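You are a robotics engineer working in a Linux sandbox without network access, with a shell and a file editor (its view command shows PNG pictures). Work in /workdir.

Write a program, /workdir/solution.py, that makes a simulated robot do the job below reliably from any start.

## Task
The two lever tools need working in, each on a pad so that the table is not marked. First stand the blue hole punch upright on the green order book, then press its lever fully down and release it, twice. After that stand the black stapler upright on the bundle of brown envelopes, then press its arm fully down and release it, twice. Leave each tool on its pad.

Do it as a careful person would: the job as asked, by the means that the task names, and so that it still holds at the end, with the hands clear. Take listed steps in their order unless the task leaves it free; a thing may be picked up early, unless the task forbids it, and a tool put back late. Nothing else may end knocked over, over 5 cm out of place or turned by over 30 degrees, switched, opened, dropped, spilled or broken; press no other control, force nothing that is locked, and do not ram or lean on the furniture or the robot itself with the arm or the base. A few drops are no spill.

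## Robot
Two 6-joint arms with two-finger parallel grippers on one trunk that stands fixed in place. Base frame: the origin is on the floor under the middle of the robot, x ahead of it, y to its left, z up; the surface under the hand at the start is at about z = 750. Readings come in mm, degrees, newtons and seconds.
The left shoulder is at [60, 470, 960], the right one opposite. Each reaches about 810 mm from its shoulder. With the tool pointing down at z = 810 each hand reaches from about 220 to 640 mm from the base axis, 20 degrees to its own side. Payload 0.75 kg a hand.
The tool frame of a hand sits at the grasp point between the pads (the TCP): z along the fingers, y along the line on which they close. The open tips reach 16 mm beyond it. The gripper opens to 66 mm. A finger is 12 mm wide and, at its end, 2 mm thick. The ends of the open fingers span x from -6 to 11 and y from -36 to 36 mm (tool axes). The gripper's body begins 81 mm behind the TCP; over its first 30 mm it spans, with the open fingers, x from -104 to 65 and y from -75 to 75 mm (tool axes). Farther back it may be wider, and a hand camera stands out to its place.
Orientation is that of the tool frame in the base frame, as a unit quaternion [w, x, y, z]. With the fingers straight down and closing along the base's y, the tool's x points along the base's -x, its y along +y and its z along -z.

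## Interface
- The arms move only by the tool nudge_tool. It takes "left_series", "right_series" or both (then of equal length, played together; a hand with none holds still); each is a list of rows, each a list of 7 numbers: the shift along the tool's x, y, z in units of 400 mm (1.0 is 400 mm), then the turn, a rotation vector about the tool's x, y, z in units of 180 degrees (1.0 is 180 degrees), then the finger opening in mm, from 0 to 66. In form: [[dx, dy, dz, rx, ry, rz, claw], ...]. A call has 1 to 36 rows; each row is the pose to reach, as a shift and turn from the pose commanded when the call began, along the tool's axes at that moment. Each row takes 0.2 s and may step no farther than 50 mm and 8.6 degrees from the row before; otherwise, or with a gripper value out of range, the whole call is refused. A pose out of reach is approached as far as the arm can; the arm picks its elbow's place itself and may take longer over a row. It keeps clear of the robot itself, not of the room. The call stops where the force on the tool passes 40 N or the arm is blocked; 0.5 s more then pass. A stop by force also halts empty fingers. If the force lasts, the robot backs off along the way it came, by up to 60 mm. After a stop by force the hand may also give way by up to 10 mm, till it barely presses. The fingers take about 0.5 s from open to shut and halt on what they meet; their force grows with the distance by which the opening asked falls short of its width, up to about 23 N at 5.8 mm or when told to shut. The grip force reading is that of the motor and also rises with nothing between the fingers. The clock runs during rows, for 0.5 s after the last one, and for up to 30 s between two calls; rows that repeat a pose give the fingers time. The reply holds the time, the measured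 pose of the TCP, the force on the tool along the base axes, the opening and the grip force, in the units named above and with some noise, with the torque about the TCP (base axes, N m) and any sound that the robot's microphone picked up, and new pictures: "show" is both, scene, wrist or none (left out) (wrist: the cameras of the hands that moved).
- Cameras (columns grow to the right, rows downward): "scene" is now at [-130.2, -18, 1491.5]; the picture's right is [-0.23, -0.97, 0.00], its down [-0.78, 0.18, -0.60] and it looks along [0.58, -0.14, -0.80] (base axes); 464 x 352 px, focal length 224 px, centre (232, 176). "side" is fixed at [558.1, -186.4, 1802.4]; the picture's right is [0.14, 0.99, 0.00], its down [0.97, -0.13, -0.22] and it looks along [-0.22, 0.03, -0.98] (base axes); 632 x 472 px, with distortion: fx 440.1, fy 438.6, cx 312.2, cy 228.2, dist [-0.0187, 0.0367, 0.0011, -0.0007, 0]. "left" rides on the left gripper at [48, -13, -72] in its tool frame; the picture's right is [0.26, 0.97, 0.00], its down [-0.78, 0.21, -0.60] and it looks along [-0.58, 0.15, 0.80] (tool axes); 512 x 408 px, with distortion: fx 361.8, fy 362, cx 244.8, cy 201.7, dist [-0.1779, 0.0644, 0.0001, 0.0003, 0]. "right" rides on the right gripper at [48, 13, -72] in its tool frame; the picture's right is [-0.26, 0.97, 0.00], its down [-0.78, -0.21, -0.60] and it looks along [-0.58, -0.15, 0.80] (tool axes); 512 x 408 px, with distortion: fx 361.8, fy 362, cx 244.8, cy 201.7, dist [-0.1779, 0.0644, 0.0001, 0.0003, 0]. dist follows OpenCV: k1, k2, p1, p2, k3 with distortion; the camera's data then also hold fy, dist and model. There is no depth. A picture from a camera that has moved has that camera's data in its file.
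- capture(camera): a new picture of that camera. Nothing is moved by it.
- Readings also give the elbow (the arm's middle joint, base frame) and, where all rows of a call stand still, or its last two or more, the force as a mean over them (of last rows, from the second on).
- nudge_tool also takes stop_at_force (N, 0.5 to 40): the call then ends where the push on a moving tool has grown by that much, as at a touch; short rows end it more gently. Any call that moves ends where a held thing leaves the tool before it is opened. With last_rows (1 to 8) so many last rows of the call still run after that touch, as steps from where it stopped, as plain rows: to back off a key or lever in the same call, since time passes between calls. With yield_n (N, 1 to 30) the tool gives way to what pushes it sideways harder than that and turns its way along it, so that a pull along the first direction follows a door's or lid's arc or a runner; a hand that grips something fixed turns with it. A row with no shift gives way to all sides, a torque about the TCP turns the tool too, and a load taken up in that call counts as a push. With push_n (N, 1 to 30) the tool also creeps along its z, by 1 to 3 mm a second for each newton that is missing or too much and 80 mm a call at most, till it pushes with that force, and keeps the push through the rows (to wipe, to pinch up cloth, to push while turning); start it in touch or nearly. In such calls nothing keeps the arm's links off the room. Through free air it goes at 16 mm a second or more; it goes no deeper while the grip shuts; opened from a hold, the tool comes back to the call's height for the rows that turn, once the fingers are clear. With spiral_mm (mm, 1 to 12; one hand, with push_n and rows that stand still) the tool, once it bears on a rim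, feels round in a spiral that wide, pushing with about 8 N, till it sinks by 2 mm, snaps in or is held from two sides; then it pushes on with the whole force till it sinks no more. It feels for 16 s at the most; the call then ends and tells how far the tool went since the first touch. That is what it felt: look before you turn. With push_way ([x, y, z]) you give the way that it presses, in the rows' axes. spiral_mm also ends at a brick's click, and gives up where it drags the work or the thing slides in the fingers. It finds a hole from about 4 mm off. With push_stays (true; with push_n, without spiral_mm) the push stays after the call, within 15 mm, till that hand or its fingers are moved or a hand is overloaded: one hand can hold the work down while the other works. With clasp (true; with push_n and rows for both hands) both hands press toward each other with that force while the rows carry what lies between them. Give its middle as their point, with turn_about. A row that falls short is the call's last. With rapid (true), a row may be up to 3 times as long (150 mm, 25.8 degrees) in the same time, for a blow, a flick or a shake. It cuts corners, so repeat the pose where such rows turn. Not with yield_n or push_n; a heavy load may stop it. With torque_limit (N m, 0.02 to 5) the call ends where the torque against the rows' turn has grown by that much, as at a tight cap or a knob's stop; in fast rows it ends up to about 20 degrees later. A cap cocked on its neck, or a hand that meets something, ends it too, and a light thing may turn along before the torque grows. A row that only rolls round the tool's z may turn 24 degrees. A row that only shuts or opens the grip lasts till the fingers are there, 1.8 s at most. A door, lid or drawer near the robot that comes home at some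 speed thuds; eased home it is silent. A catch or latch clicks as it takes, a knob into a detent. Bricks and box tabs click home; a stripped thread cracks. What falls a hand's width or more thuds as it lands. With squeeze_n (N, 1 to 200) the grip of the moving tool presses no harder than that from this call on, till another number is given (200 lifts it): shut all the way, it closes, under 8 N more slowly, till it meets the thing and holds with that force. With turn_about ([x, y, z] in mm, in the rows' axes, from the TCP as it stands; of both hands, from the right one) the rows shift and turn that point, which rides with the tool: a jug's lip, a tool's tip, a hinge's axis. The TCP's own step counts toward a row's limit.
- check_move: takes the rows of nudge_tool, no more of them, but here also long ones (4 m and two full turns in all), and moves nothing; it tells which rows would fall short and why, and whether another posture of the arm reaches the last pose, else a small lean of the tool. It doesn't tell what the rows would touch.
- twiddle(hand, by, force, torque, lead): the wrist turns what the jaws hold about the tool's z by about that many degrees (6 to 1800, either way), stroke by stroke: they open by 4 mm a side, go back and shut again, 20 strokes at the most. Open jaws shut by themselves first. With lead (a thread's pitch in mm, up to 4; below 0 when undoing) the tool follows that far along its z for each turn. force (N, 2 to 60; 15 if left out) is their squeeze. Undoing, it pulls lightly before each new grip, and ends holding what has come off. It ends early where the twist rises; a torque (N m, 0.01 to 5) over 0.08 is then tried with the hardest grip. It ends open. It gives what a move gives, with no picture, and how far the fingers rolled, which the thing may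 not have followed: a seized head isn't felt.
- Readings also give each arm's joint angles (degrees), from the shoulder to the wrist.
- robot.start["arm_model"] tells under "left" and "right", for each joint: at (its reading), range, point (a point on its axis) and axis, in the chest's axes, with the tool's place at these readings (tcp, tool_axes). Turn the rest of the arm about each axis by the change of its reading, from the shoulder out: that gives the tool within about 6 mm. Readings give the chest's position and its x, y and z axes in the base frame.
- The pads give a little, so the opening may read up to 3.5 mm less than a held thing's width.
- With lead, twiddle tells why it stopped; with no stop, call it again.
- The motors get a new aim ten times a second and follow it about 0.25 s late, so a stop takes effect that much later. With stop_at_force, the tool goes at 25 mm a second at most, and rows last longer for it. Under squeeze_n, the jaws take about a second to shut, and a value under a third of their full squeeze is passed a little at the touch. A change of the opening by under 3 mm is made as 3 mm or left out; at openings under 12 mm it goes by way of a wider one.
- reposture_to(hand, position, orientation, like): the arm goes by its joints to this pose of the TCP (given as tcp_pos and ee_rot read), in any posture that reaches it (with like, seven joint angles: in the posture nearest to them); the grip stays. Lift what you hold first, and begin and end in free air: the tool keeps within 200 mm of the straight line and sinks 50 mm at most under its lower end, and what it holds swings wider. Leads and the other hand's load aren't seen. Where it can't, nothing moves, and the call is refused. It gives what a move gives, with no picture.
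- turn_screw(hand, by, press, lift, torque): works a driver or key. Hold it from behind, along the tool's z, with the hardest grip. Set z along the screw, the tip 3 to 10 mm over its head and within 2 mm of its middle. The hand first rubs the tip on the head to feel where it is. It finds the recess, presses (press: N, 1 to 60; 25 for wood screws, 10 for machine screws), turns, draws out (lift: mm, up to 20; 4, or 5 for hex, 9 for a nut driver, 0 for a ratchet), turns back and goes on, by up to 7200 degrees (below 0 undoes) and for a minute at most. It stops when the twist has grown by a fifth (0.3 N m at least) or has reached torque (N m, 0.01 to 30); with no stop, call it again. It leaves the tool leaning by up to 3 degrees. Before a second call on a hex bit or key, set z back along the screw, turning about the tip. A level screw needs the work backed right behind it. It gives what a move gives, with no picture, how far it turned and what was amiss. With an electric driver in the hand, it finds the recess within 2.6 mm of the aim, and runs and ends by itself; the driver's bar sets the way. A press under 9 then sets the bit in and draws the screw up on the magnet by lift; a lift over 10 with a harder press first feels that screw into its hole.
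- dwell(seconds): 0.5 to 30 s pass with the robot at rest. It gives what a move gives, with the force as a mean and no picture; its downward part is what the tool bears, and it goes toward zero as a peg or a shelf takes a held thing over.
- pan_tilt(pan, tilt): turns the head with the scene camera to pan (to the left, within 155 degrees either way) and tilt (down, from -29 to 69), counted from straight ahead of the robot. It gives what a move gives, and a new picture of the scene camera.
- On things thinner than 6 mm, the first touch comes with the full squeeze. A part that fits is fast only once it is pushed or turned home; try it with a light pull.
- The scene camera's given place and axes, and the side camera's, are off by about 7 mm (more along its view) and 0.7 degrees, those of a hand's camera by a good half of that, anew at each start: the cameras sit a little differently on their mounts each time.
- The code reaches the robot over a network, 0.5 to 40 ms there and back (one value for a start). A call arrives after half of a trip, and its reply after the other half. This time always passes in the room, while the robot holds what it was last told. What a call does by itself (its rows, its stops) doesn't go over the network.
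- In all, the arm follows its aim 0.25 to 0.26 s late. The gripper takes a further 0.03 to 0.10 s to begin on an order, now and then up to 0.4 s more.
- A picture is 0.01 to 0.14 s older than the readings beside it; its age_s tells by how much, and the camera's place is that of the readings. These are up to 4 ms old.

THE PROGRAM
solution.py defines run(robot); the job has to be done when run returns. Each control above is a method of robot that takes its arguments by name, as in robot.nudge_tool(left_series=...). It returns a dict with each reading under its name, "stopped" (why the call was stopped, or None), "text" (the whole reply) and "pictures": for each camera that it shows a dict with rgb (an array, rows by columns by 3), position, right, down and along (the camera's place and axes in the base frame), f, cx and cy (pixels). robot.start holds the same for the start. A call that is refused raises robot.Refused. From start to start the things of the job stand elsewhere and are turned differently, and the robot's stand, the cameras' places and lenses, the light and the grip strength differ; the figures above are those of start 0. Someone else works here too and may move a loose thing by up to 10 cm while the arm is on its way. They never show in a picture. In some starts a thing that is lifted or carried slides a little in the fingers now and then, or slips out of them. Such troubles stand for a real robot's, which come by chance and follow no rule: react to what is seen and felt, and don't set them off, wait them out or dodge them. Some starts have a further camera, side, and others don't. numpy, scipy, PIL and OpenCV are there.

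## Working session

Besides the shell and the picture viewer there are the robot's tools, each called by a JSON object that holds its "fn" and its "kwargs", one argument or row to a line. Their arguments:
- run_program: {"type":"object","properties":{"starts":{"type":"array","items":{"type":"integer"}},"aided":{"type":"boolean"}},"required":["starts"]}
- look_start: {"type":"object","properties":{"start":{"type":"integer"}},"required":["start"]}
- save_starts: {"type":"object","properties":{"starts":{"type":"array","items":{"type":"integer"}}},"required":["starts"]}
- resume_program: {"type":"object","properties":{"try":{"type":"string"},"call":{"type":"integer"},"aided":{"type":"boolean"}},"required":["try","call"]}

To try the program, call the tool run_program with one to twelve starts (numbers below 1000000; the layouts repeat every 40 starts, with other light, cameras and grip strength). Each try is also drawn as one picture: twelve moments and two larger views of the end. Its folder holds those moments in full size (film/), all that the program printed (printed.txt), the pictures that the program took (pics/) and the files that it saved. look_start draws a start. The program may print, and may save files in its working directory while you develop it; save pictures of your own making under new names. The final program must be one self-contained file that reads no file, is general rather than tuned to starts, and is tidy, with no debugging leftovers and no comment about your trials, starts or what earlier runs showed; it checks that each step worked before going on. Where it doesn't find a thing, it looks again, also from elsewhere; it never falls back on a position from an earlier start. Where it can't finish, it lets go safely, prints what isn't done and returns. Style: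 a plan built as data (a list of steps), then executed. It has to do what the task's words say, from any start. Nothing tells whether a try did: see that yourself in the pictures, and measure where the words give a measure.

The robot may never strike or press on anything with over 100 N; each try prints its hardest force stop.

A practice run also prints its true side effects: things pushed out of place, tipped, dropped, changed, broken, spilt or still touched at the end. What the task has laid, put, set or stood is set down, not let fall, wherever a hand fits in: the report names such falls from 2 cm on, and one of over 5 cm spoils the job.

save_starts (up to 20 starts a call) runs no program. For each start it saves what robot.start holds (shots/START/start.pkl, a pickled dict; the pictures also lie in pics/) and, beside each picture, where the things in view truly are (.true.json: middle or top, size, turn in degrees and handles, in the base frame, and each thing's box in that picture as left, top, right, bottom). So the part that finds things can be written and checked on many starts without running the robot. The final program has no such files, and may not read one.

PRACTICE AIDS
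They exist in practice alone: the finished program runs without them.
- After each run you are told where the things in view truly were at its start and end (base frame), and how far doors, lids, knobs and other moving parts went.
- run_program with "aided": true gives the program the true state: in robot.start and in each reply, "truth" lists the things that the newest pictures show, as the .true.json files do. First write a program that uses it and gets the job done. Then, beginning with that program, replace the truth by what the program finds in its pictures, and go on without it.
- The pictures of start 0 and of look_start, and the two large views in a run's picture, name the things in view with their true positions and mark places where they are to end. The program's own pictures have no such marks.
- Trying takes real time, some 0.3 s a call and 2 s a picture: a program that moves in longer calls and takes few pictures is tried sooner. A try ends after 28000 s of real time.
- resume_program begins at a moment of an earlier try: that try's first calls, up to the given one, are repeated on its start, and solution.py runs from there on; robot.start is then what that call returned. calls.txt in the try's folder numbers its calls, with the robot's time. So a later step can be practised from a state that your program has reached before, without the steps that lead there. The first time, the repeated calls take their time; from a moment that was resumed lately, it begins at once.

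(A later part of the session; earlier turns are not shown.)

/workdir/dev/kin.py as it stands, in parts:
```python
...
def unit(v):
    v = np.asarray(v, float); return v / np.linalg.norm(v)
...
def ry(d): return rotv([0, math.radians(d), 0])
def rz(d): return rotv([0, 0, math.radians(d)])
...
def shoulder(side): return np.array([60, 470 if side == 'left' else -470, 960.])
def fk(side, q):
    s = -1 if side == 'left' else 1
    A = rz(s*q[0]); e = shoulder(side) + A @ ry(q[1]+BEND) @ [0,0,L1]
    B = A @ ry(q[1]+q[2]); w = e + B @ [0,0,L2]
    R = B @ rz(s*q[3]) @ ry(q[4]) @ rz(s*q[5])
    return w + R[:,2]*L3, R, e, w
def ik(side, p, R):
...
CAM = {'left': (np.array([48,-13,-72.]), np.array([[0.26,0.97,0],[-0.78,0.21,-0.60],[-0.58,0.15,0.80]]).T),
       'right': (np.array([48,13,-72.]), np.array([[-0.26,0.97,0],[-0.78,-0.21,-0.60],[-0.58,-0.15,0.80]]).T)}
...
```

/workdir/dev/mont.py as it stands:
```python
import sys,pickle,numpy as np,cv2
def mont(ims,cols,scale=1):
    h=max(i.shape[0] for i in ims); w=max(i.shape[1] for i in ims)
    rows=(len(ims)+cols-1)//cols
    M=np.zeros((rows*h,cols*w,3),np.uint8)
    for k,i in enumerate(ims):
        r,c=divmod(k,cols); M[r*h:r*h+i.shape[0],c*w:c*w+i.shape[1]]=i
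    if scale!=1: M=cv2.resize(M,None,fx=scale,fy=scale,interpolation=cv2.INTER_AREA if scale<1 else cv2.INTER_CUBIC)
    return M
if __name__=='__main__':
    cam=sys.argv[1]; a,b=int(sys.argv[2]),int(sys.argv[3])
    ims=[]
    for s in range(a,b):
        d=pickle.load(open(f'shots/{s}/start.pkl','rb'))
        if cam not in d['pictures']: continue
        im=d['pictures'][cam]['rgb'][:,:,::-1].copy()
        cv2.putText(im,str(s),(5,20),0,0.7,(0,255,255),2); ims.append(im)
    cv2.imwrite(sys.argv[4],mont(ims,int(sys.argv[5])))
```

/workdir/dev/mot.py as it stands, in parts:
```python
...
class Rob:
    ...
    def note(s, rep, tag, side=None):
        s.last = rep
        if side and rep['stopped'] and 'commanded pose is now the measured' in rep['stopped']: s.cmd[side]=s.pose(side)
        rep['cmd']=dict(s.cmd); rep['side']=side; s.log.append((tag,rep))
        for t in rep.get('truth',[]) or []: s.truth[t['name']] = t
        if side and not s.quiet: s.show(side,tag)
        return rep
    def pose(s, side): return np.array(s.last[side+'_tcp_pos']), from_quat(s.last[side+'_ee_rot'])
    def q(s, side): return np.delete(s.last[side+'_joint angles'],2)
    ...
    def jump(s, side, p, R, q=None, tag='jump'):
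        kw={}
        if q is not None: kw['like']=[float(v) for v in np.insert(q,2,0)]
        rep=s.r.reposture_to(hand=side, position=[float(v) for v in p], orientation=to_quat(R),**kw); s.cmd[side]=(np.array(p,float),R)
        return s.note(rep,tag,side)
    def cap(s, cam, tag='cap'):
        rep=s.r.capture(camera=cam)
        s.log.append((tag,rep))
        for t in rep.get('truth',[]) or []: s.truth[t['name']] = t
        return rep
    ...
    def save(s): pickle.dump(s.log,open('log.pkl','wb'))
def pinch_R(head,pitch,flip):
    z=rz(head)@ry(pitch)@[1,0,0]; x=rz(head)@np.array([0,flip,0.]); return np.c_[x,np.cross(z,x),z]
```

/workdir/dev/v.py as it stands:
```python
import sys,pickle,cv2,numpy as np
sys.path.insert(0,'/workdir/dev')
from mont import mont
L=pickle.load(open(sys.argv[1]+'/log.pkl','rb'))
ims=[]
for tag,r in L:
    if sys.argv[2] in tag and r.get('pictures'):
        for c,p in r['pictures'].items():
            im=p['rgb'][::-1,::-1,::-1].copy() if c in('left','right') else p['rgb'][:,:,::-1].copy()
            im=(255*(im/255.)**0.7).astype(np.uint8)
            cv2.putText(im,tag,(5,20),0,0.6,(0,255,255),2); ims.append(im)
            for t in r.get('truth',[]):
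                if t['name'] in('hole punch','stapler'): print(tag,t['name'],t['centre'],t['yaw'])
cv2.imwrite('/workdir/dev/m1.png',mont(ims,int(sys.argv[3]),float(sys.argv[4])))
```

{"fn": "run_program", "kwargs": {
  "starts": [3],
  "aided": true
}}

```text
start 3: the program ran to its end; ended at 71 s after 105 calls; force stops 4, the hardest at 47 N; side effects: none; picture: runs/005_start3/film.png
truly, at the start (base frame, mm): hole punch middle [473.0, -166.0, 769.0], turned -14.0 degrees; order book middle [676.0, -178.0, 756.0], turned -81.0 degrees; hole punch lever middle [470.0, -176.0, 808.0], turned to -0.0 degrees (shut 0.0, open 16.0); stapler middle [430.0, 253.0, 766.0], turned 152.0 degrees; bundle of envelopes middle [558.0, 78.0, 757.0], turned -24.0 degrees; stapler arm middle [429.0, 254.0, 791.0], turned to -0.0 degrees (shut 0.0, open 9.0)
truly, at the end (base frame, mm): hole punch middle [475.0, -163.0, 769.0], turned -14.0 degrees; order book middle [676.0, -178.0, 756.0], turned -81.0 degrees; hole punch lever middle [472.0, -173.0, 808.0], turned to -0.0 degrees (shut 0.0, open 16.0); stapler middle [430.0, 253.0, 766.0], turned 152.0 degrees; bundle of envelopes middle [558.0, 78.0, 757.0], turned -24.0 degrees; stapler arm middle [428.0, 254.0, 791.0], turned to -0.0 degrees (shut 0.0, open 9.0)
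truly, parts that move: hole punch lever turns from 0 (shut) to 16 (open) degrees: -0 at the start, -0 to 16 on the way, -0 at the end; stapler arm turns from 0 (shut) to 9 (open) degrees: -0 at the start, -0 to 9 on the way, -0 at the end
.3 -0.4  8.2] F [5.0, -0.6, 14.8] lever 9.0 [430.0, 253.0, 766.0] 0  ['heard: thud']
5 tip [  4.7  -0.4 -12.1] e [ 4.7 -0.4 15.9] F [1.5, 0.0, 29.4] lever 9.0 [430.0, 253.0, 766.0] 0  []
6 tip [  5.6  -2.2 -11.2] e [0. 0. 0.] F [-4.9, 1.7, 0.3] lever 8.7 [430.0, 253.0, 766.0] 0 stopped in row 2 (left hand): the force  []
   TRUE stapler [430.0, 253.0, 766.0] {'yaw': 152.0, 'tilt': 0, 'foot_top_z': [750.0, 782.0]}
PITCH 50
    settled [-1.1  0.6 -4.2] [ 0.3  0.3 -0.4]
0 tip [ 0.1 -0.8 17.3] e [-0.6  1.9 -2.4] F [4.7, -2.7, 6.6] lever -0.0 [430.0, 253.0, 766.0] 0  []
1 tip [ 0.7 -1.1  9.5] e [-0.   1.6 -2.2] F [3.6, -1.2, 7.1] lever 0.0 [430.0, 253.0, 766.0] 0  []
2 tip [ 1.7 -1.8  4.2] e [1.  0.9 0.5] F [-0.3, 0.9, 8.3] lever 3.2 [430.0, 253.0, 766.0] 0  []
3 tip [ 2.4 -2.2 -1.9] e [1.7 0.5 2.4] F [1.8, -0.3, 9.2] lever 6.9 [430.0, 253.0, 766.0] 0  []
4 tip [ 3.8 -2.9 -5.7] e [ 3.1 -0.2  6.6] F [2.4, 0.0, 11.3] lever 9.0 [430.0, 253.0, 766.0] 0  ['heard: thud']
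5 tip [ 6.4 -4.3 -6.5] e [ 5.7 -1.6 13.8] F [-3.1, 2.7, 18.3] lever 9.0 [430.0, 253.0, 766.0] 0  []
6 tip [ 9.7 -6.4 -7.3] e [ 9.  -3.7 21. ] F [-5.5, 5.5, 23.8] lever 9.0 [430.0, 253.0, 766.0] 0  []
7 tip [12.8 -8.4 -8.3] e [12.1 -5.7 28. ] F [-6.1, 4.3, 28.8] lever 9.0 [430.0, 253.0, 766.0] 0  []
8 tip [16.3 -9.9 -9. ] e [15.6 -7.2 35.3] F [-6.5, 5.7, 34.8] lever 9.0 [430.0, 253.0, 766.0] 0  []
9 tip [ 20.4 -11.8  -9.7] e [0. 0. 0.] F [0.3, -0.2, 1.0] lever 9.0 [430.0, 253.0, 766.0] 0 stopped in row 2 (left hand): the force  []
clock: 66.6
left_tcp_pos: [476.5, 227.4, 808.6]
left_ee_rot: [0.388, 0.238, 0.884, -0.107]
left_force: [0.3, -0.2, 1.0]
left_ft_torque: [0.15, 0.28, 0.07]
left_gripper_width: 0.0
left_grasp_force: 0.1
left_joint angles: [30.2, 26.0, 0.0, 124.1, -0.7, -17.5, 0.8]
left_elbow: [219.8, 377.0, 1203.1]
right_tcp_pos: [290.4, -470.4, 1043.7]
right_ee_rot: [-0.012, 0.0, 1.0, 0.0]
right_force: [-1.6, -0.1, -0.5]
right_ft_torque: [0.05, -0.06, -0.02]
right_gripper_width: 0.0
right_grasp_force: 0.1
right_joint angles: [-0.1, -23.3, 0.0, 116.3, 0.0, 88.5, -0.2]
right_elbow: [-4.1, -470.1, 1259.1]
left joints allow a turn about the tool's z of: [170.0, -170.0]
chest position: [-0.1, -0.1, 959.9]
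chest axes: [[1.0, 0.0, 0.0001], [0.0, 1.0, 0.0], [-0.0001, 0.0, 1.0]]
head pan, tilt: [-9.7, 43.0]
stops so far: 4, the hardest at 47 N
stopped in row 2 (left hand): the force on the tool passed its limit at 40 N (the readings are from after the stop); the commanded pose is now the measured one
```

```bash
cd /workdir; head -48 runs/005_start3/printed.txt | cut -c1-170 | sed 's/foot_top_z/z/; s/hole punch/P/'; python3 dev/v.py runs/005_start3 'v ' 4 0.7 >/dev/null
```

```text
[1.8] jump p [291.9, 469.2, 1045.7] e [ 1.9 -0.8 -4.3] F [11.2, -0.1, 7.3] w 66.0 g 0.1 dq [ 0.1  1.4 -0.3  0.1  0.3  0. ] 
[3.7] jump p [291.7, -468.3, 1044.9] e [ 1.7  1.7 -5.1] F [11.7, 0.5, 6.2] w 66.0 g 0.0 dq [ 0.4  1.5 -0.3  0.   0.3  0.3] 
   TRUE P [473.0, -166.0, 769.0] {'yaw': -14.0, 'tilt': 0, 'z': [750.0, 788.0]}
PITCH 90
    settled [-1.1 -1.3 -0.5] [-0.2  0.3 -0.1]
0 tip [-1.1 -1.  10.6] e [-1.1 -1.  -1.4] F [2.3, -0.3, 6.2] lever -0.0 [473.0, -166.0, 769.0] 0  []
1 tip [-1.9 -1.5  2.1] e [-1.9 -1.5 -1.9] F [2.4, 1.0, 5.5] lever -0.0 [473.0, -166.0, 769.0] 0  []
2 tip [-0.3 -1.  -2.1] e [-0.3 -1.   1.9] F [2.9, 0.9, 9.2] lever 2.4 [473.0, -166.0, 769.0] 0  []
3 tip [-0.6 -2.1 -7.2] e [-0.6 -2.1  4.8] F [1.4, -0.7, 11.5] lever 6.3 [473.0, -165.0, 769.0] 0  []
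4 tip [ -0.1  -2.9 -14. ] e [-0.1 -2.9  6. ] F [0.6, -0.9, 13.9] lever 11.1 [474.0, -165.0, 769.0] 0  []
5 tip [ -0.2  -4.1 -20.4] e [-0.2 -4.1  7.6] F [-1.9, -2.7, 19.1] lever 16.0 [474.0, -164.0, 769.0] 0  ['heard: thud']
6 tip [  0.2  -4.1 -20.7] e [ 0.2 -4.1 15.3] F [-3.4, -5.1, 31.2] lever 16.0 [474.0, -164.0, 769.0] 0  []
7 tip [  1.8  -2.8 -18.4] e [0. 0. 0.] F [0.6, -0.7, 4.2] lever 14.6 [474.0, -163.0, 769.0] 0 stopped in row 2 (right hand): the force []
   TRUE P [474.0, -163.0, 769.0] {'yaw': -14.0, 'tilt': 0, 'z': [750.0, 788.0]}
PITCH 50
    settled [-0.5  0.2 -2.2] [-0.3 -0.1  0.3]
0 tip [ 1.3  1.1 13.3] e [-3.  -2.8 -2.4] F [-2.7, -2.0, 6.6] lever -0.0 [474.0, -163.0, 769.0] 0  []
1 tip [2.6 2.1 7.1] e [-1.7 -1.8 -0.6] F [0.6, 1.4, 6.8] lever -0.0 [474.0, -163.0, 769.0] 0  []
2 tip [3.8 3.4 0.2] e [-0.5 -0.5  0.5] F [-0.8, 0.4, 9.0] lever 1.3 [474.0, -163.0, 769.0] 0  []
3 tip [ 5.5  4.1 -4.2] e [1.2 0.2 4.1] F [0.5, -0.4, 10.9] lever 4.5 [474.0, -163.0, 769.0] 0  []
4 tip [ 6.6  5.  -8.9] e [2.3 1.1 7.4] F [0.6, -0.5, 11.9] lever 7.9 [474.0, -163.0, 769.0] 0  []
5 tip [  7.6   5.5 -13.8] e [ 3.3  1.6 10.5] F [-1.8, -2.9, 15.0] lever 12.1 [474.0, -163.0, 769.0] 0  []
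6 tip [  8.2   5.4 -18.5] e [ 3.9  1.5 13.8] F [-6.1, -6.2, 21.7] lever 16.0 [474.0, -163.0, 769.0] 0  ['heard: thud']
7 tip [ 10.4   7.1 -18.7] e [ 6.1  3.2 21.6] F [-13.6, -10.9, 29.3] lever 16.0 [474.0, -163.0, 769.0] 0  []
8 tip [ 15.7  10.6 -18.8] e [11.4  6.7 29.5] F [-9.3, -4.8, 30.6] lever 16.0 [475.0, -163.0, 769.0] 0  []
9 tip [ 18.7  13.1 -19. ] e [14.4  9.2 37.3] F [-10.2, -6.8, 35.0] lever 16.0 [475.0, -163.0, 769.0] 0  []
10 tip [ 23.7  16.7 -12.4] e [0. 0. 0.] F [-0.8, 0.3, 3.6] lever 8.0 [475.0, -163.0, 769.0] 0 stopped in row 2 (right hand): the force []
   TRUE stapler [430.0, 253.0, 766.0] {'yaw': 152.0, 'tilt': 0, 'z': [750.0, 782.0]}
PITCH 90
    settled [ 1.   1.1 -1.3] [0.2 0.3 0.2]
0 tip [ 1.3  1.2 10.2] e [ 1.3  1.2 -1.8] F [4.2, -2.7, 5.7] lever -0.0 [430.0, 253.0, 766.0] 0  []
1 tip [1.3 1.  3.3] e [ 1.3  1.  -0.7] F [4.2, -0.6, 5.7] lever -0.0 [430.0, 253.0, 766.0] 0  []
2 tip [ 2.2  0.3 -1.8] e [2.2 0.3 2.2] F [5.8, -2.4, 9.0] lever 2.9 [430.0, 253.0, 766.0] 0  []
3 tip [ 3.5 -0.3 -7.9] e [ 3.5 -0.3  4.1] F [7.3, -3.1, 9.5] lever 6.7 [430.0, 253.0, 766.0] 0  []
4 tip [  4.3  -0.4 -11.8] e [ 4.3 -0.4  8.2] F [5.0, -0.6, 14.8] lever 9.0 [430.0, 253.0, 766.0] 0  ['heard: thud']
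5 tip [  4.7  -0.4 -12.1] e [ 4.7 -0.4 15.9] F [1.5, 0.0, 29.4] lever 9.0 [430.0, 253.0, 766.0] 0  []
6 tip [  5.6  -2.2 -11.2] e [0. 0. 0.] F [-4.9, 1.7, 0.3] lever 8.7 [430.0, 253.0, 766.0] 0 stopped in row 2 (left hand): the force  []
   TRUE stapler [430.0, 253.0, 766.0] {'yaw': 152.0, 'tilt': 0, 'z': [750.0, 782.0]}
PITCH 50
    settled [-1.1  0.6 -4.2] [ 0.3  0.3 -0.4]
0 tip [ 0.1 -0.8 17.3] e [-0.6  1.9 -2.4] F [4.7, -2.7, 6.6] lever -0.0 [430.0, 253.0, 766.0] 0  []
1 tip [ 0.7 -1.1  9.5] e [-0.   1.6 -2.2] F [3.6, -1.2, 7.1] lever 0.0 [430.0, 253.0, 766.0] 0  []
2 tip [ 1.7 -1.8  4.2] e [1.  0.9 0.5] F [-0.3, 0.9, 8.3] lever 3.2 [430.0, 253.0, 766.0] 0  []
3 tip [ 2.4 -2.2 -1.9] e [1.7 0.5 2.4] F [1.8, -0.3, 9.2] lever 6.9 [430.0, 253.0, 766.0] 0  []
4 tip [ 3.8 -2.9 -5.7] e [ 3.1 -0.2  6.6] F [2.4, 0.0, 11.3] lever 9.0 [430.0, 253.0, 766.0] 0  ['heard: thud']
5 tip [ 6.4 -4.3 -6.5] e [ 5.7 -1.6 13.8] F [-3.1, 2.7, 18.3] lever 9.0 [430.0, 253.0, 766.0] 0  []
6 tip [ 9.7 -6.4 -7.3] e [ 9.  -3.7 21. ] F [-5.5, 5.5, 23.8] lever 9.0 [430.0, 253.0, 766.0] 0  []
7 tip [12.8 -8.4 -8.3] e [12.1 -5.7 28. ] F [-6.1, 4.3, 28.8] lever 9.0 [430.0, 253.0, 766.0] 0  []
```

View /workdir/dev/m1.png

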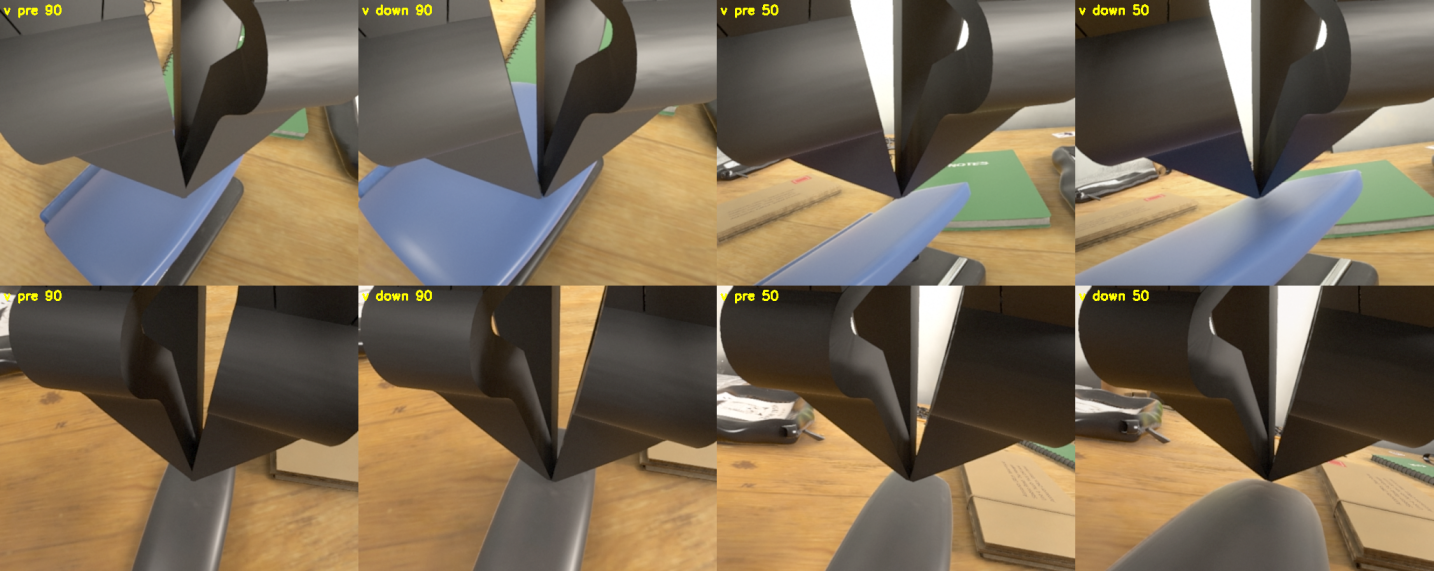

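```bash
cd /workdir; cat > solution.py <<'E'
import sys; sys.path.insert(0,'/workdir/dev')
from mot import *
def aim(side,R,target,dist,uv=(0,-0.2)):
    c,M=CAM[side]; return target-R@(c+M@unit([uv[0],uv[1],1])*dist)
def run(robot):
    B=Rob(robot); B.quiet=True; rng=np.random.default_rng(int(abs(robot.start['left_tcp_pos'][0]*10)))
    park={s:shoulder(s)+[150,0,10] for s in('left','right')}
    try:
        for s in park: B.jump(s,park[s],ry(180))
        r=robot.pan_tilt(pan=0,tilt=45); B.note(r,'survey')
        B.cap('side','top')
        for name,dist in [('hole punch',300),('order book',420),('stapler',290),('bundle of envelopes',420)]:
            t=B.truth[name]; c=np.array(t['centre'])
            side=min(park,key=lambda s:np.linalg.norm(c-shoulder(s))) if name in('hole punch','stapler') else side
            d=c-shoulder(side); head=math.degrees(math.atan2(d[1],d[0]))
            n=0
            for k in range(200):
                if name=='hole punch' and n==1:
                    R=pinch_R(t['yaw']+90,rng.uniform(25,65),rng.choice([-1,1])); p=aim(side,R,c+[0,0,20],240,(0,-.25))
                else:
                    R=rz(head+rng.uniform(-60,60))@ry(180+rng.uniform(-25,15)); p=aim(side,R,c+rng.normal(0,8,3),dist*(1 if n==0 else .8))
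                so=[q for q in ik(side,p,R) if q[2]>45 and abs(q[5])<150 and abs(q[3])<150]
                if not so or p[2]<870 or fk(side,so[0])[3][2]<960: continue
                try: B.jump(side,p,R,so[0])
                except robot.Refused as e: print(e); continue
                robot.dwell(seconds=0.5) 
                r=B.note(robot.dwell(seconds=0.5),'dw',side)
                r2=B.cap(side,name); r2['pose']=B.pose(side); r2['q']=B.q(side); r2['side']=side; r2['cmd']=B.cmd[side]; r2['w']=r[side+'_gripper_width']; r2['all']=dict(B.truth)
                n+=1
                if n==(2 if name in('hole punch','stapler') else 1): break
            if name in('order book',): B.jump(side,park[side],ry(180))
    finally: B.save()
E
```

```text
(no output)
```

{"fn": "run_program", "kwargs": {
  "starts": [40,41,42,43,44,45,46,47,48,49,50,57],
  "aided": true
}}

```text
start 40: the program ran to its end; ended at 31 s after 29 calls; force stops 0; side effects: none; picture: runs/006_start40/film.png
truly, at the start (base frame, mm): hole punch middle [350.0, -402.0, 769.0], turned -7.0 degrees; order book middle [615.0, -286.0, 756.0], turned 92.0 degrees; hole punch lever middle [349.0, -412.0, 808.0], turned to -0.0 degrees (shut 0.0, open 16.0); stapler middle [307.0, -37.0, 766.0], turned -62.0 degrees; bundle of envelopes middle [558.0, 37.0, 757.0], turned -147.0 degrees; stapler arm middle [308.0, -38.0, 791.0], turned to -0.0 degrees (shut 0.0, open 9.0)
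truly, at the end (base frame, mm): hole punch middle [350.0, -402.0, 769.0], turned -7.0 degrees; order book middle [615.0, -286.0, 756.0], turned 92.0 degrees; hole punch lever middle [349.0, -412.0, 808.0], turned to -0.0 degrees (shut 0.0, open 16.0); stapler middle [307.0, -37.0, 766.0], turned -62.0 degrees; bundle of envelopes middle [558.0, 37.0, 757.0], turned -147.0 degrees; stapler arm middle [308.0, -38.0, 791.0], turned to -0.0 degrees (shut 0.0, open 9.0); tag cord middle [751.0, -80.0, 751.0]; tag cord middle [762.0, -101.0, 751.0]; tag cord middle [763.0, -67.0, 753.0]; tag cord middle [782.0, -67.0, 754.0]; tag cord middle [783.0, -69.0, 752.0]; wave pouch middle [622.0, -480.0, 759.0], its own corners [[505.0, -410.0, 762.0], [509.0, -556.0, 766.0], [552.0, -577.0, 762.0], [806.0, -467.0, 762.0]], 96% lying open; tag cord middle [798.0, -59.0, 757.0]; tag cord middle [796.0, -58.0, 755.0]; tag cord middle [798.0, -45.0, 752.0]; tag cord middle [824.0, -65.0, 755.0]
truly, parts that move: hole punch lever turns from 0 (shut) to 16 (open) degrees: -0 at the start, -0 to -0 on the way, -0 at the end; stapler arm turns from 0 (shut) to 9 (open) degrees: -0 at the start, -0 to -0 on the way, -0 at the end

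start 41: the program ran to its end; ended at 30 s after 29 calls; force stops 0; side effects: none; picture: runs/006_start41/film.png
truly, at the start (base frame, mm): hole punch middle [284.0, -199.0, 769.0], turned 144.0 degrees; order book middle [616.0, -172.0, 756.0], turned 80.0 degrees; hole punch lever middle [290.0, -191.0, 808.0], turned to -0.0 degrees (shut 0.0, open 16.0); stapler middle [455.0, 76.0, 766.0], turned 79.0 degrees; bundle of envelopes middle [602.0, 127.0, 757.0], turned -110.0 degrees; stapler arm middle [455.0, 77.0, 791.0], turned to -0.0 degrees (shut 0.0, open 9.0); wave pouch middle [622.0, -381.0, 759.0], its own corners [[505.0, -310.0, 762.0], [509.0, -456.0, 766.0], [552.0, -477.0, 762.0], [806.0, -368.0, 762.0]], 96% lying open; owl pouch middle [708.0, 363.0, 759.0], its own corners [[598.0, 442.0, 759.0], [591.0, 298.0, 769.0], [624.0, 274.0, 750.0], [891.0, 360.0, 762.0]], 97% lying open; tag cord middle [751.0, 20.0, 751.0]
truly, at the end (base frame, mm): hole punch middle [284.0, -199.0, 769.0], turned 144.0 degrees; order book middle [616.0, -172.0, 756.0], turned 80.0 degrees; hole punch lever middle [290.0, -191.0, 808.0], turned to -0.0 degrees (shut 0.0, open 16.0); stapler middle [455.0, 76.0, 766.0], turned 79.0 degrees; bundle of envelopes middle [602.0, 127.0, 757.0], turned -110.0 degrees; stapler arm middle [455.0, 77.0, 791.0], turned to -0.0 degrees (shut 0.0, open 9.0); owl pouch middle [708.0, 363.0, 759.0], its own corners [[598.0, 442.0, 759.0], [591.0, 298.0, 769.0], [624.0, 274.0, 750.0], [891.0, 360.0, 762.0]], 97% lying open
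truly, parts that move: hole punch lever turns from 0 (shut) to 16 (open) degrees: -0 at the start, -0 to -0 on the way, -0 at the end; stapler arm turns from 0 (shut) to 9 (open) degrees: -0 at the start, -0 to -0 on the way, -0 at the end

start 42: the program ran to its end; ended at 29 s after 29 calls; force stops 0; side effects: none; picture: runs/006_start42/film.png
truly, at the start (base frame, mm): hole punch middle [421.0, -212.0, 769.0], turned -25.0 degrees; order book middle [647.0, -204.0, 756.0], turned 176.0 degrees; hole punch lever middle [417.0, -222.0, 808.0], turned to -0.0 degrees (shut 0.0, open 16.0); stapler middle [381.0, 222.0, 766.0], turned -72.0 degrees; bundle of envelopes middle [570.0, 44.0, 757.0], turned 75.0 degrees; stapler arm middle [381.0, 221.0, 791.0], turned to -0.0 degrees (shut 0.0, open 9.0)
truly, at the end (base frame, mm): hole punch middle [421.0, -212.0, 769.0], turned -25.0 degrees; order book middle [647.0, -204.0, 756.0], turned 176.0 degrees; hole punch lever middle [417.0, -222.0, 808.0], turned to -0.0 degrees (shut 0.0, open 16.0); stapler middle [381.0, 222.0, 766.0], turned -72.0 degrees; bundle of envelopes middle [570.0, 44.0, 757.0], turned 75.0 degrees; stapler arm middle [381.0, 221.0, 791.0], turned to -0.0 degrees (shut 0.0, open 9.0); owl pouch middle [708.0, 313.0, 759.0], its own corners [[598.0, 392.0, 759.0], [591.0, 248.0, 769.0], [624.0, 224.0, 750.0], [891.0, 310.0, 762.0]], 97% lying open
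truly, parts that move: hole punch lever turns from 0 (shut) to 16 (open) degrees: -0 at the start, -0 to -0 on the way, -0 at the end; stapler arm turns from 0 (shut) to 9 (open) degrees: -0 at the start, -0 to -0 on the way, -0 at the end

start 43: the program ran to its end; ended at 31 s after 29 calls; force stops 0; side effects: none; picture: runs/006_start43/film.png
truly, at the start (base frame, mm): hole punch middle [473.0, -166.0, 769.0], turned -14.0 degrees; order book middle [676.0, -178.0, 756.0], turned -81.0 degrees; hole punch lever middle [470.0, -176.0, 808.0], turned to -0.0 degrees (shut 0.0, open 16.0); stapler middle [430.0, 253.0, 766.0], turned 152.0 degrees; bundle of envelopes middle [558.0, 78.0, 757.0], turned -24.0 degrees; stapler arm middle [429.0, 254.0, 791.0], turned to -0.0 degrees (shut 0.0, open 9.0)
truly, at the end (base frame, mm): hole punch middle [473.0, -166.0, 769.0], turned -14.0 degrees; order book middle [676.0, -178.0, 756.0], turned -81.0 degrees; hole punch lever middle [470.0, -176.0, 808.0], turned to -0.0 degrees (shut 0.0, open 16.0); stapler middle [430.0, 253.0, 766.0], turned 152.0 degrees; bundle of envelopes middle [558.0, 78.0, 757.0], turned -24.0 degrees; stapler arm middle [429.0, 254.0, 791.0], turned to -0.0 degrees (shut 0.0, open 9.0)
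truly, parts that move: hole punch lever turns from 0 (shut) to 16 (open) degrees: -0 at the start, -0 to -0 on the way, -0 at the end; stapler arm turns from 0 (shut) to 9 (open) degrees: -0 at the start, -0 to -0 on the way, -0 at the end

start 44: the program ran to its end; ended at 30 s after 29 calls; force stops 0; side effects: none; picture: runs/006_start44/film.png
truly, at the start (base frame, mm): hole punch middle [330.0, -301.0, 769.0], turned 38.0 degrees; order book middle [471.0, -81.0, 756.0], turned 3.0 degrees; hole punch lever middle [336.0, -309.0, 808.0], turned to -0.0 degrees (shut 0.0, open 16.0); stapler middle [370.0, 261.0, 766.0], turned -97.0 degrees; bundle of envelopes middle [531.0, 174.0, 757.0], turned 75.0 degrees; stapler arm middle [370.0, 260.0, 791.0], turned to -0.0 degrees (shut 0.0, open 9.0)
truly, at the end (base frame, mm): hole punch middle [330.0, -301.0, 769.0], turned 38.0 degrees; order book middle [471.0, -81.0, 756.0], turned 3.0 degrees; hole punch lever middle [336.0, -309.0, 808.0], turned to -0.0 degrees (shut 0.0, open 16.0); stapler middle [370.0, 261.0, 766.0], turned -97.0 degrees; bundle of envelopes middle [531.0, 174.0, 757.0], turned 75.0 degrees; stapler arm middle [370.0, 260.0, 791.0], turned to -0.0 degrees (shut 0.0, open 9.0); owl pouch middle [758.0, 313.0, 759.0], its own corners [[648.0, 392.0, 759.0], [641.0, 248.0, 769.0], [674.0, 224.0, 750.0], [941.0, 310.0, 762.0]], 97% lying open
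truly, parts that move: hole punch lever turns from 0 (shut) to 16 (open) degrees: -0 at the start, -0 to -0 on the way, -0 at the end; stapler arm turns from 0 (shut) to 9 (open) degrees: -0 at the start, -0 to -0 on the way, -0 at the end

start 45: the program ran to its end; ended at 30 s after 29 calls; force stops 0; side effects: none; picture: runs/006_start45/film.png
truly, at the start (base frame, mm): hole punch middle [325.0, -350.0, 769.0], turned 8.0 degrees; order book middle [639.0, -282.0, 756.0], turned 87.0 degrees; hole punch lever middle [326.0, -360.0, 808.0], turned to -0.0 degrees (shut 0.0, open 16.0); stapler middle [282.0, -52.0, 766.0], turned 91.0 degrees; bundle of envelopes middle [553.0, 25.0, 757.0], turned 67.0 degrees; stapler arm middle [282.0, -51.0, 791.0], turned to -0.0 degrees (shut 0.0, open 9.0); wave pouch middle [622.0, -480.0, 759.0], its own corners [[505.0, -410.0, 762.0], [509.0, -556.0, 766.0], [552.0, -577.0, 762.0], [806.0, -467.0, 762.0]], 96% lying open
truly, at the end (base frame, mm): hole punch middle [325.0, -350.0, 769.0], turned 8.0 degrees; order book middle [639.0, -282.0, 756.0], turned 87.0 degrees; hole punch lever middle [326.0, -360.0, 808.0], turned to -0.0 degrees (shut 0.0, open 16.0); stapler middle [282.0, -52.0, 766.0], turned 91.0 degrees; bundle of envelopes middle [553.0, 25.0, 757.0], turned 67.0 degrees; stapler arm middle [282.0, -51.0, 791.0], turned to -0.0 degrees (shut 0.0, open 9.0); tag cord middle [751.0, -80.0, 751.0]
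truly, parts that move: hole punch lever turns from 0 (shut) to 16 (open) degrees: -0 at the start, -0 to -0 on the way, -0 at the end; stapler arm turns from 0 (shut) to 9 (open) degrees: -0 at the start, -0 to -0 on the way, -0 at the end

start 46: the program ran to its end; ended at 32 s after 29 calls; force stops 0; side effects: none; picture: runs/006_start46/film.png
truly, at the start (base frame, mm): hole punch middle [324.0, -231.0, 769.0], turned -16.0 degrees; order book middle [558.0, -199.0, 756.0], turned -27.0 degrees; hole punch lever middle [321.0, -241.0, 808.0], turned to -0.0 degrees (shut 0.0, open 16.0); stapler middle [270.0, 19.0, 766.0], turned -85.0 degrees; bundle of envelopes middle [539.0, 45.0, 757.0], turned 152.0 degrees; stapler arm middle [270.0, 18.0, 791.0], turned to -0.0 degrees (shut 0.0, open 9.0); wave pouch middle [622.0, -431.0, 759.0], its own corners [[505.0, -360.0, 762.0], [509.0, -506.0, 766.0], [552.0, -527.0, 762.0], [806.0, -418.0, 762.0]], 96% lying open
truly, at the end (base frame, mm): hole punch middle [324.0, -231.0, 769.0], turned -16.0 degrees; order book middle [558.0, -199.0, 756.0], turned -27.0 degrees; hole punch lever middle [321.0, -241.0, 808.0], turned to -0.0 degrees (shut 0.0, open 16.0); stapler middle [270.0, 19.0, 766.0], turned -85.0 degrees; bundle of envelopes middle [539.0, 45.0, 757.0], turned 152.0 degrees; stapler arm middle [270.0, 18.0, 791.0], turned to -0.0 degrees (shut 0.0, open 9.0); owl pouch middle [708.0, 313.0, 759.0], its own corners [[598.0, 392.0, 759.0], [591.0, 248.0, 769.0], [624.0, 224.0, 750.0], [891.0, 310.0, 762.0]], 97% lying open; toothbrush middle [809.0, 104.0, 758.0], turned 70.0 degrees
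truly, parts that move: hole punch lever turns from 0 (shut) to 16 (open) degrees: -0 at the start, -0 to -0 on the way, -0 at the end; stapler arm turns from 0 (shut) to 9 (open) degrees: -0 at the start, -0 to -0 on the way, -0 at the end

start 47: the program ran to its end; ended at 32 s after 29 calls; force stops 0; side effects: none; picture: runs/006_start47/film.png
truly, at the start (base frame, mm): hole punch middle [322.0, -226.0, 769.0], turned 112.0 degrees; order book middle [605.0, -211.0, 756.0], turned 164.0 degrees; hole punch lever middle [332.0, -222.0, 808.0], turned to -0.0 degrees (shut 0.0, open 16.0); stapler middle [396.0, 159.0, 766.0], turned -114.0 degrees; bundle of envelopes middle [583.0, 82.0, 757.0], turned -96.0 degrees; stapler arm middle [395.0, 158.0, 791.0], turned to -0.0 degrees (shut 0.0, open 9.0)
truly, at the end (base frame, mm): hole punch middle [322.0, -226.0, 769.0], turned 112.0 degrees; order book middle [605.0, -211.0, 756.0], turned 164.0 degrees; hole punch lever middle [332.0, -222.0, 808.0], turned to -0.0 degrees (shut 0.0, open 16.0); stapler middle [396.0, 159.0, 766.0], turned -114.0 degrees; bundle of envelopes middle [583.0, 82.0, 757.0], turned -96.0 degrees; stapler arm middle [395.0, 158.0, 791.0], turned to -0.0 degrees (shut 0.0, open 9.0); owl pouch middle [708.0, 313.0, 759.0], its own corners [[598.0, 392.0, 759.0], [591.0, 248.0, 769.0], [624.0, 224.0, 750.0], [891.0, 310.0, 762.0]], 97% lying open
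truly, parts that move: hole punch lever turns from 0 (shut) to 16 (open) degrees: -0 at the start, -0 to -0 on the way, -0 at the end; stapler arm turns from 0 (shut) to 9 (open) degrees: -0 at the start, -0 to -0 on the way, -0 at the end

start 48: the program ran to its end; ended at 30 s after 29 calls; force stops 0; side effects: none; picture: runs/006_start48/film.png
truly, at the start (base frame, mm): hole punch middle [369.0, -114.0, 769.0], turned -166.0 degrees; order book middle [579.0, -224.0, 756.0], turned -102.0 degrees; hole punch lever middle [367.0, -104.0, 808.0], turned to -0.0 degrees (shut 0.0, open 16.0); stapler middle [380.0, 221.0, 766.0], turned -103.0 degrees; bundle of envelopes middle [577.0, -2.0, 757.0], turned 6.0 degrees; stapler arm middle [380.0, 220.0, 791.0], turned to -0.0 degrees (shut 0.0, open 9.0)
truly, at the end (base frame, mm): hole punch middle [369.0, -114.0, 769.0], turned -166.0 degrees; order book middle [579.0, -224.0, 756.0], turned -102.0 degrees; hole punch lever middle [367.0, -104.0, 808.0], turned to -0.0 degrees (shut 0.0, open 16.0); stapler middle [380.0, 221.0, 766.0], turned -103.0 degrees; bundle of envelopes middle [577.0, -2.0, 757.0], turned 6.0 degrees; stapler arm middle [380.0, 220.0, 791.0], turned to -0.0 degrees (shut 0.0, open 9.0); owl pouch middle [708.0, 313.0, 759.0], its own corners [[598.0, 392.0, 759.0], [591.0, 248.0, 769.0], [624.0, 224.0, 750.0], [891.0, 310.0, 762.0]], 97% lying open; toothbrush middle [809.0, 104.0, 758.0], turned 70.0 degrees; tag cord middle [763.0, -17.0, 753.0]; tag cord middle [751.0, -30.0, 751.0]; tag cord middle [831.0, 93.0, 751.0]; tag cord middle [782.0, -18.0, 754.0]; tag cord middle [798.0, 5.0, 752.0]; tag cord middle [783.0, -19.0, 752.0]; tag cord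 middle [822.0, 37.0, 758.0]; tag cord middle [796.0, -8.0, 755.0]
truly, parts that move: hole punch lever turns from 0 (shut) to 16 (open) degrees: -0 at the start, -0 to -0 on the way, -0 at the end; stapler arm turns from 0 (shut) to 9 (open) degrees: -0 at the start, -0 to -0 on the way, -0 at the end

start 49: the program ran to its end; ended at 30 s after 29 calls; force stops 0; side effects: none; picture: runs/006_start49/film.png
truly, at the start (base frame, mm): hole punch middle [414.0, -353.0, 769.0], turned -165.0 degrees; order book middle [687.0, -240.0, 756.0], turned 92.0 degrees; hole punch lever middle [411.0, -343.0, 808.0], turned to -0.0 degrees (shut 0.0, open 16.0); stapler middle [334.0, 187.0, 766.0], turned 12.0 degrees; bundle of envelopes middle [565.0, -63.0, 757.0], turned -1.0 degrees; stapler arm middle [335.0, 187.0, 791.0], turned to -0.0 degrees (shut 0.0, open 9.0)
truly, at the end (base frame, mm): hole punch middle [414.0, -353.0, 769.0], turned -165.0 degrees; order book middle [687.0, -240.0, 756.0], turned 92.0 degrees; hole punch lever middle [411.0, -343.0, 808.0], turned to -0.0 degrees (shut 0.0, open 16.0); stapler middle [334.0, 187.0, 766.0], turned 12.0 degrees; bundle of envelopes middle [565.0, -63.0, 757.0], turned -1.0 degrees; stapler arm middle [335.0, 187.0, 791.0], turned to -0.0 degrees (shut 0.0, open 9.0)
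truly, parts that move: hole punch lever turns from 0 (shut) to 16 (open) degrees: -0 at the start, -0 to -0 on the way, -0 at the end; stapler arm turns from 0 (shut) to 9 (open) degrees: -0 at the start, -0 to -0 on the way, -0 at the end

start 50: the program ran to its end; ended at 34 s after 29 calls; force stops 0; side effects: none; picture: runs/006_start50/film.png
truly, at the start (base frame, mm): hole punch middle [275.0, -412.0, 769.0], turned 65.0 degrees; order book middle [568.0, -251.0, 756.0], turned 77.0 degrees; hole punch lever middle [284.0, -416.0, 808.0], turned to -0.0 degrees (shut 0.0, open 16.0); stapler middle [396.0, 170.0, 766.0], turned -17.0 degrees; bundle of envelopes middle [582.0, 16.0, 757.0], turned 80.0 degrees; stapler arm middle [397.0, 170.0, 791.0], turned to -0.0 degrees (shut 0.0, open 9.0); wave pouch middle [622.0, -480.0, 759.0], its own corners [[505.0, -410.0, 762.0], [509.0, -556.0, 766.0], [552.0, -577.0, 762.0], [806.0, -467.0, 762.0]], 96% lying open
truly, at the end (base frame, mm): hole punch middle [275.0, -412.0, 769.0], turned 65.0 degrees; order book middle [568.0, -251.0, 756.0], turned 77.0 degrees; hole punch lever middle [284.0, -416.0, 808.0], turned to -0.0 degrees (shut 0.0, open 16.0); stapler middle [396.0, 170.0, 766.0], turned -17.0 degrees; bundle of envelopes middle [582.0, 16.0, 757.0], turned 80.0 degrees; stapler arm middle [397.0, 170.0, 791.0], turned to -0.0 degrees (shut 0.0, open 9.0); owl pouch middle [708.0, 263.0, 759.0], its own corners [[597.0, 342.0, 759.0], [591.0, 198.0, 769.0], [624.0, 174.0, 750.0], [891.0, 260.0, 762.0]], 97% lying open
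truly, parts that move: hole punch lever turns from 0 (shut) to 16 (open) degrees: -0 at the start, -0 to -0 on the way, -0 at the end; stapler arm turns from 0 (shut) to 9 (open) degrees: -0 at the start, -0 to -0 on the way, -0 at the end

start 57: the program ran to its end; ended at 23 s after 25 calls; force stops 0; side effects: none; picture: runs/006_start57/film.png
truly, at the start (base frame, mm): hole punch middle [455.0, 151.0, 769.0], turned 97.0 degrees; order book middle [660.0, 332.0, 756.0], turned 150.0 degrees; hole punch lever middle [466.0, 153.0, 808.0], turned to -0.0 degrees (shut 0.0, open 16.0); stapler middle [246.0, 387.0, 766.0], turned 169.0 degrees; bundle of envelopes middle [406.0, 496.0, 757.0], turned 54.0 degrees; stapler arm middle [245.0, 387.0, 791.0], turned to -0.0 degrees (shut 0.0, open 9.0); owl pouch middle [315.0, 687.0, 759.0], its own corners [[180.0, 665.0, 759.0], [278.0, 558.0, 769.0], [318.0, 564.0, 750.0], [446.0, 814.0, 762.0]], 97% lying open; toothbrush middle [534.0, 611.0, 758.0], turned 115.0 degrees; tag cord middle [557.0, 618.0, 751.0]; tag cord middle [587.0, 492.0, 753.0]; tag cord middle [587.0, 475.0, 751.0]; tag cord middle [590.0, 573.0, 758.0]; tag cord middle [600.0, 505.0, 754.0]; tag cord middle [602.0, 505.0, 752.0]; tag cord middle [604.0, 522.0, 755.0]
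truly, at the end (base frame, mm): hole punch middle [455.0, 151.0, 769.0], turned 97.0 degrees; order book middle [660.0, 332.0, 756.0], turned 150.0 degrees; hole punch lever middle [466.0, 153.0, 808.0], turned to -0.0 degrees (shut 0.0, open 16.0); stapler middle [246.0, 387.0, 766.0], turned 169.0 degrees; bundle of envelopes middle [406.0, 496.0, 757.0], turned 54.0 degrees; stapler arm middle [245.0, 387.0, 791.0], turned to -0.0 degrees (shut 0.0, open 9.0); owl pouch middle [315.0, 687.0, 759.0], its own corners [[180.0, 665.0, 759.0], [278.0, 558.0, 769.0], [318.0, 564.0, 750.0], [446.0, 814.0, 762.0]], 97% lying open
truly, parts that move: hole punch lever turns from 0 (shut) to 16 (open) degrees: -0 at the start, -0 to -0 on the way, -0 at the end; stapler arm turns from 0 (shut) to 9 (open) degrees: -0 at the start, -0 to -0 on the way, -0 at the end
```

```bash
cd /workdir; cat > dev/rect.py <<'E'
import sys,pickle,glob; sys.path.insert(0,'/workdir/dev')
from kin import *
from mont import mont
def rect(p,z=750,x0=100,x1=900,y0=-650,y1=700,k=3):
    X,Y=np.meshgrid(np.arange(x1,x0,-k),np.arange(y1,y0,-k),indexing='ij')
    P=np.stack([X,Y,X*0+z],-1)-p['position']; Q=P@np.c_[p['right'],p['down'],p['along']]
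    uv=(Q[...,:2]/Q[...,2:]*p['f']+[p['cx'],p['cy']]).astype(np.float32)
    return cv2.remap(p['rgb'][:,:,::-1],uv[...,0],uv[...,1],cv2.INTER_CUBIC)
if __name__=='__main__':
    ims=[]
    for f in sorted(glob.glob('runs/006_*/log.pkl')):
        L=dict(pickle.load(open(f,'rb'))); im=rect(L['survey']['pictures']['scene']); cv2.putText(im,f[14:16],(5,20),0,0.6,(0,255,255),2); ims.append(im)
    cv2.imwrite('dev/m1.png',mont(ims,4))
E
python3 dev/rect.py
```

```text
(no output)
```

View /workdir/dev/m1.png

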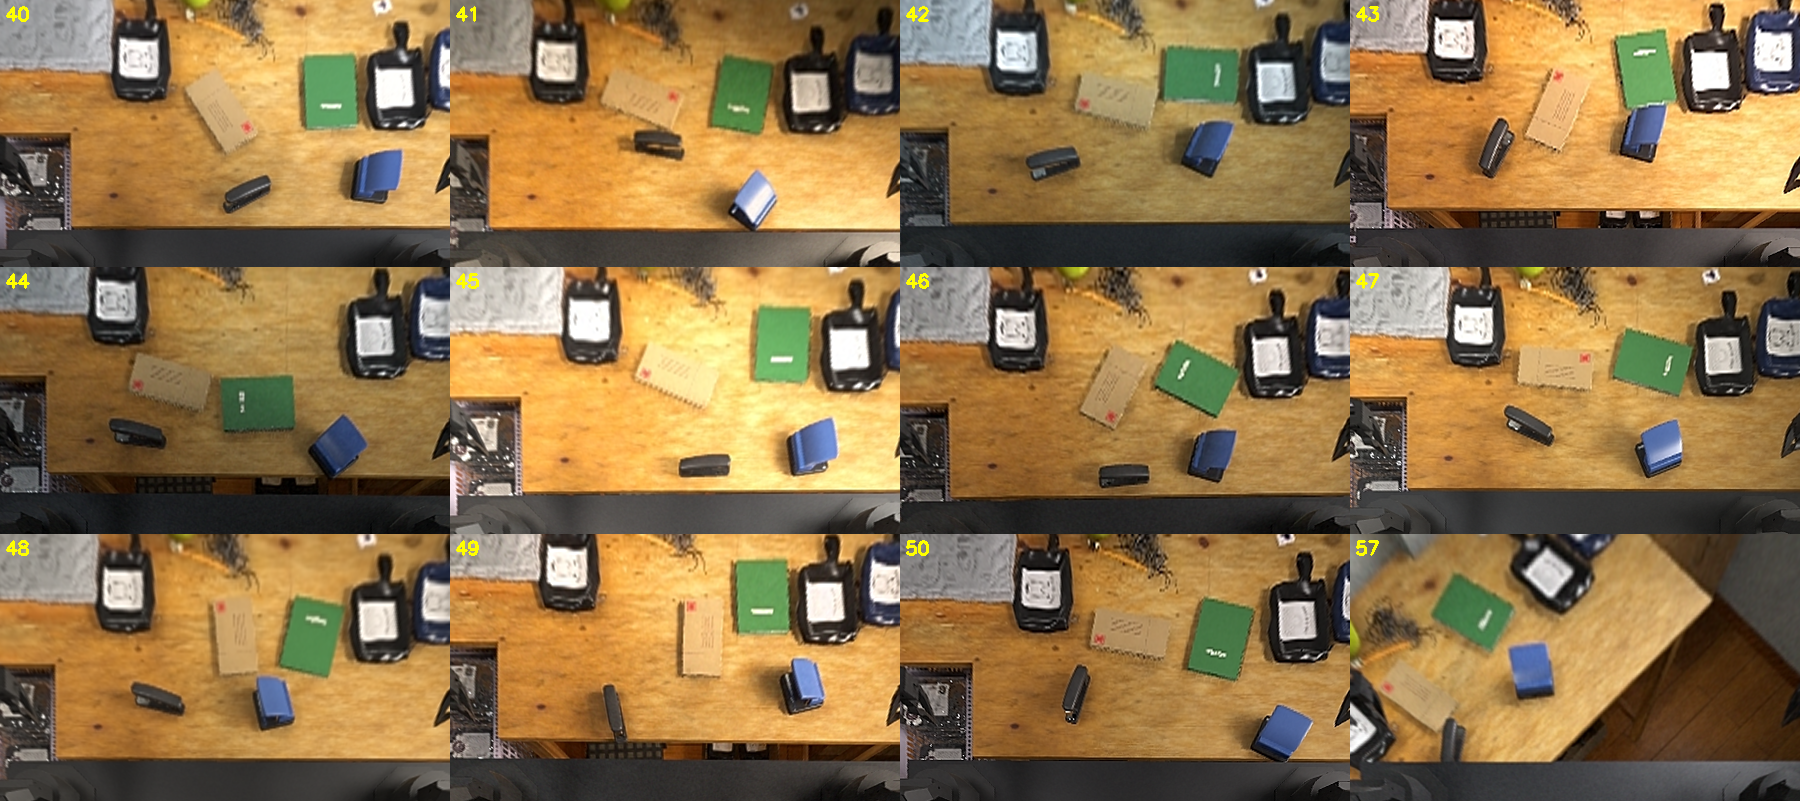

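```bash
cd /workdir; cat > dev/v2.py <<'E'
import sys,pickle,glob,cv2,numpy as np
sys.path.insert(0,'/workdir/dev')
from mont import mont
ims=[]
for f in sorted(glob.glob('runs/006_*/log.pkl'))[:6]:
    for tag,r in pickle.load(open(f,'rb')):
        if 'pose' in r:
            ims.append(r['pictures'][r['side']]['rgb'][::-1,::-1,::-1])
cv2.imwrite('/workdir/dev/m1.png',mont(ims,6,0.55))
# finger tips in the start pictures
ims=[]
for side in('left','right'):
    A=np.array([pickle.load(open(f'shots/{s}/start.pkl','rb'))['pictures'][side]['rgb'] for s in range(40) if s!=17]).astype(float)
    dark=(A[...,0]<110)&(A[...,0]-A[...,2]<25)
    ims.append(np.repeat((dark.mean(0)*255).astype(np.uint8)[...,None],3,2))
cv2.imwrite('/workdir/dev/m2.png',mont(ims,2))
E
python3 dev/v2.py
```

```text
(no output)
```

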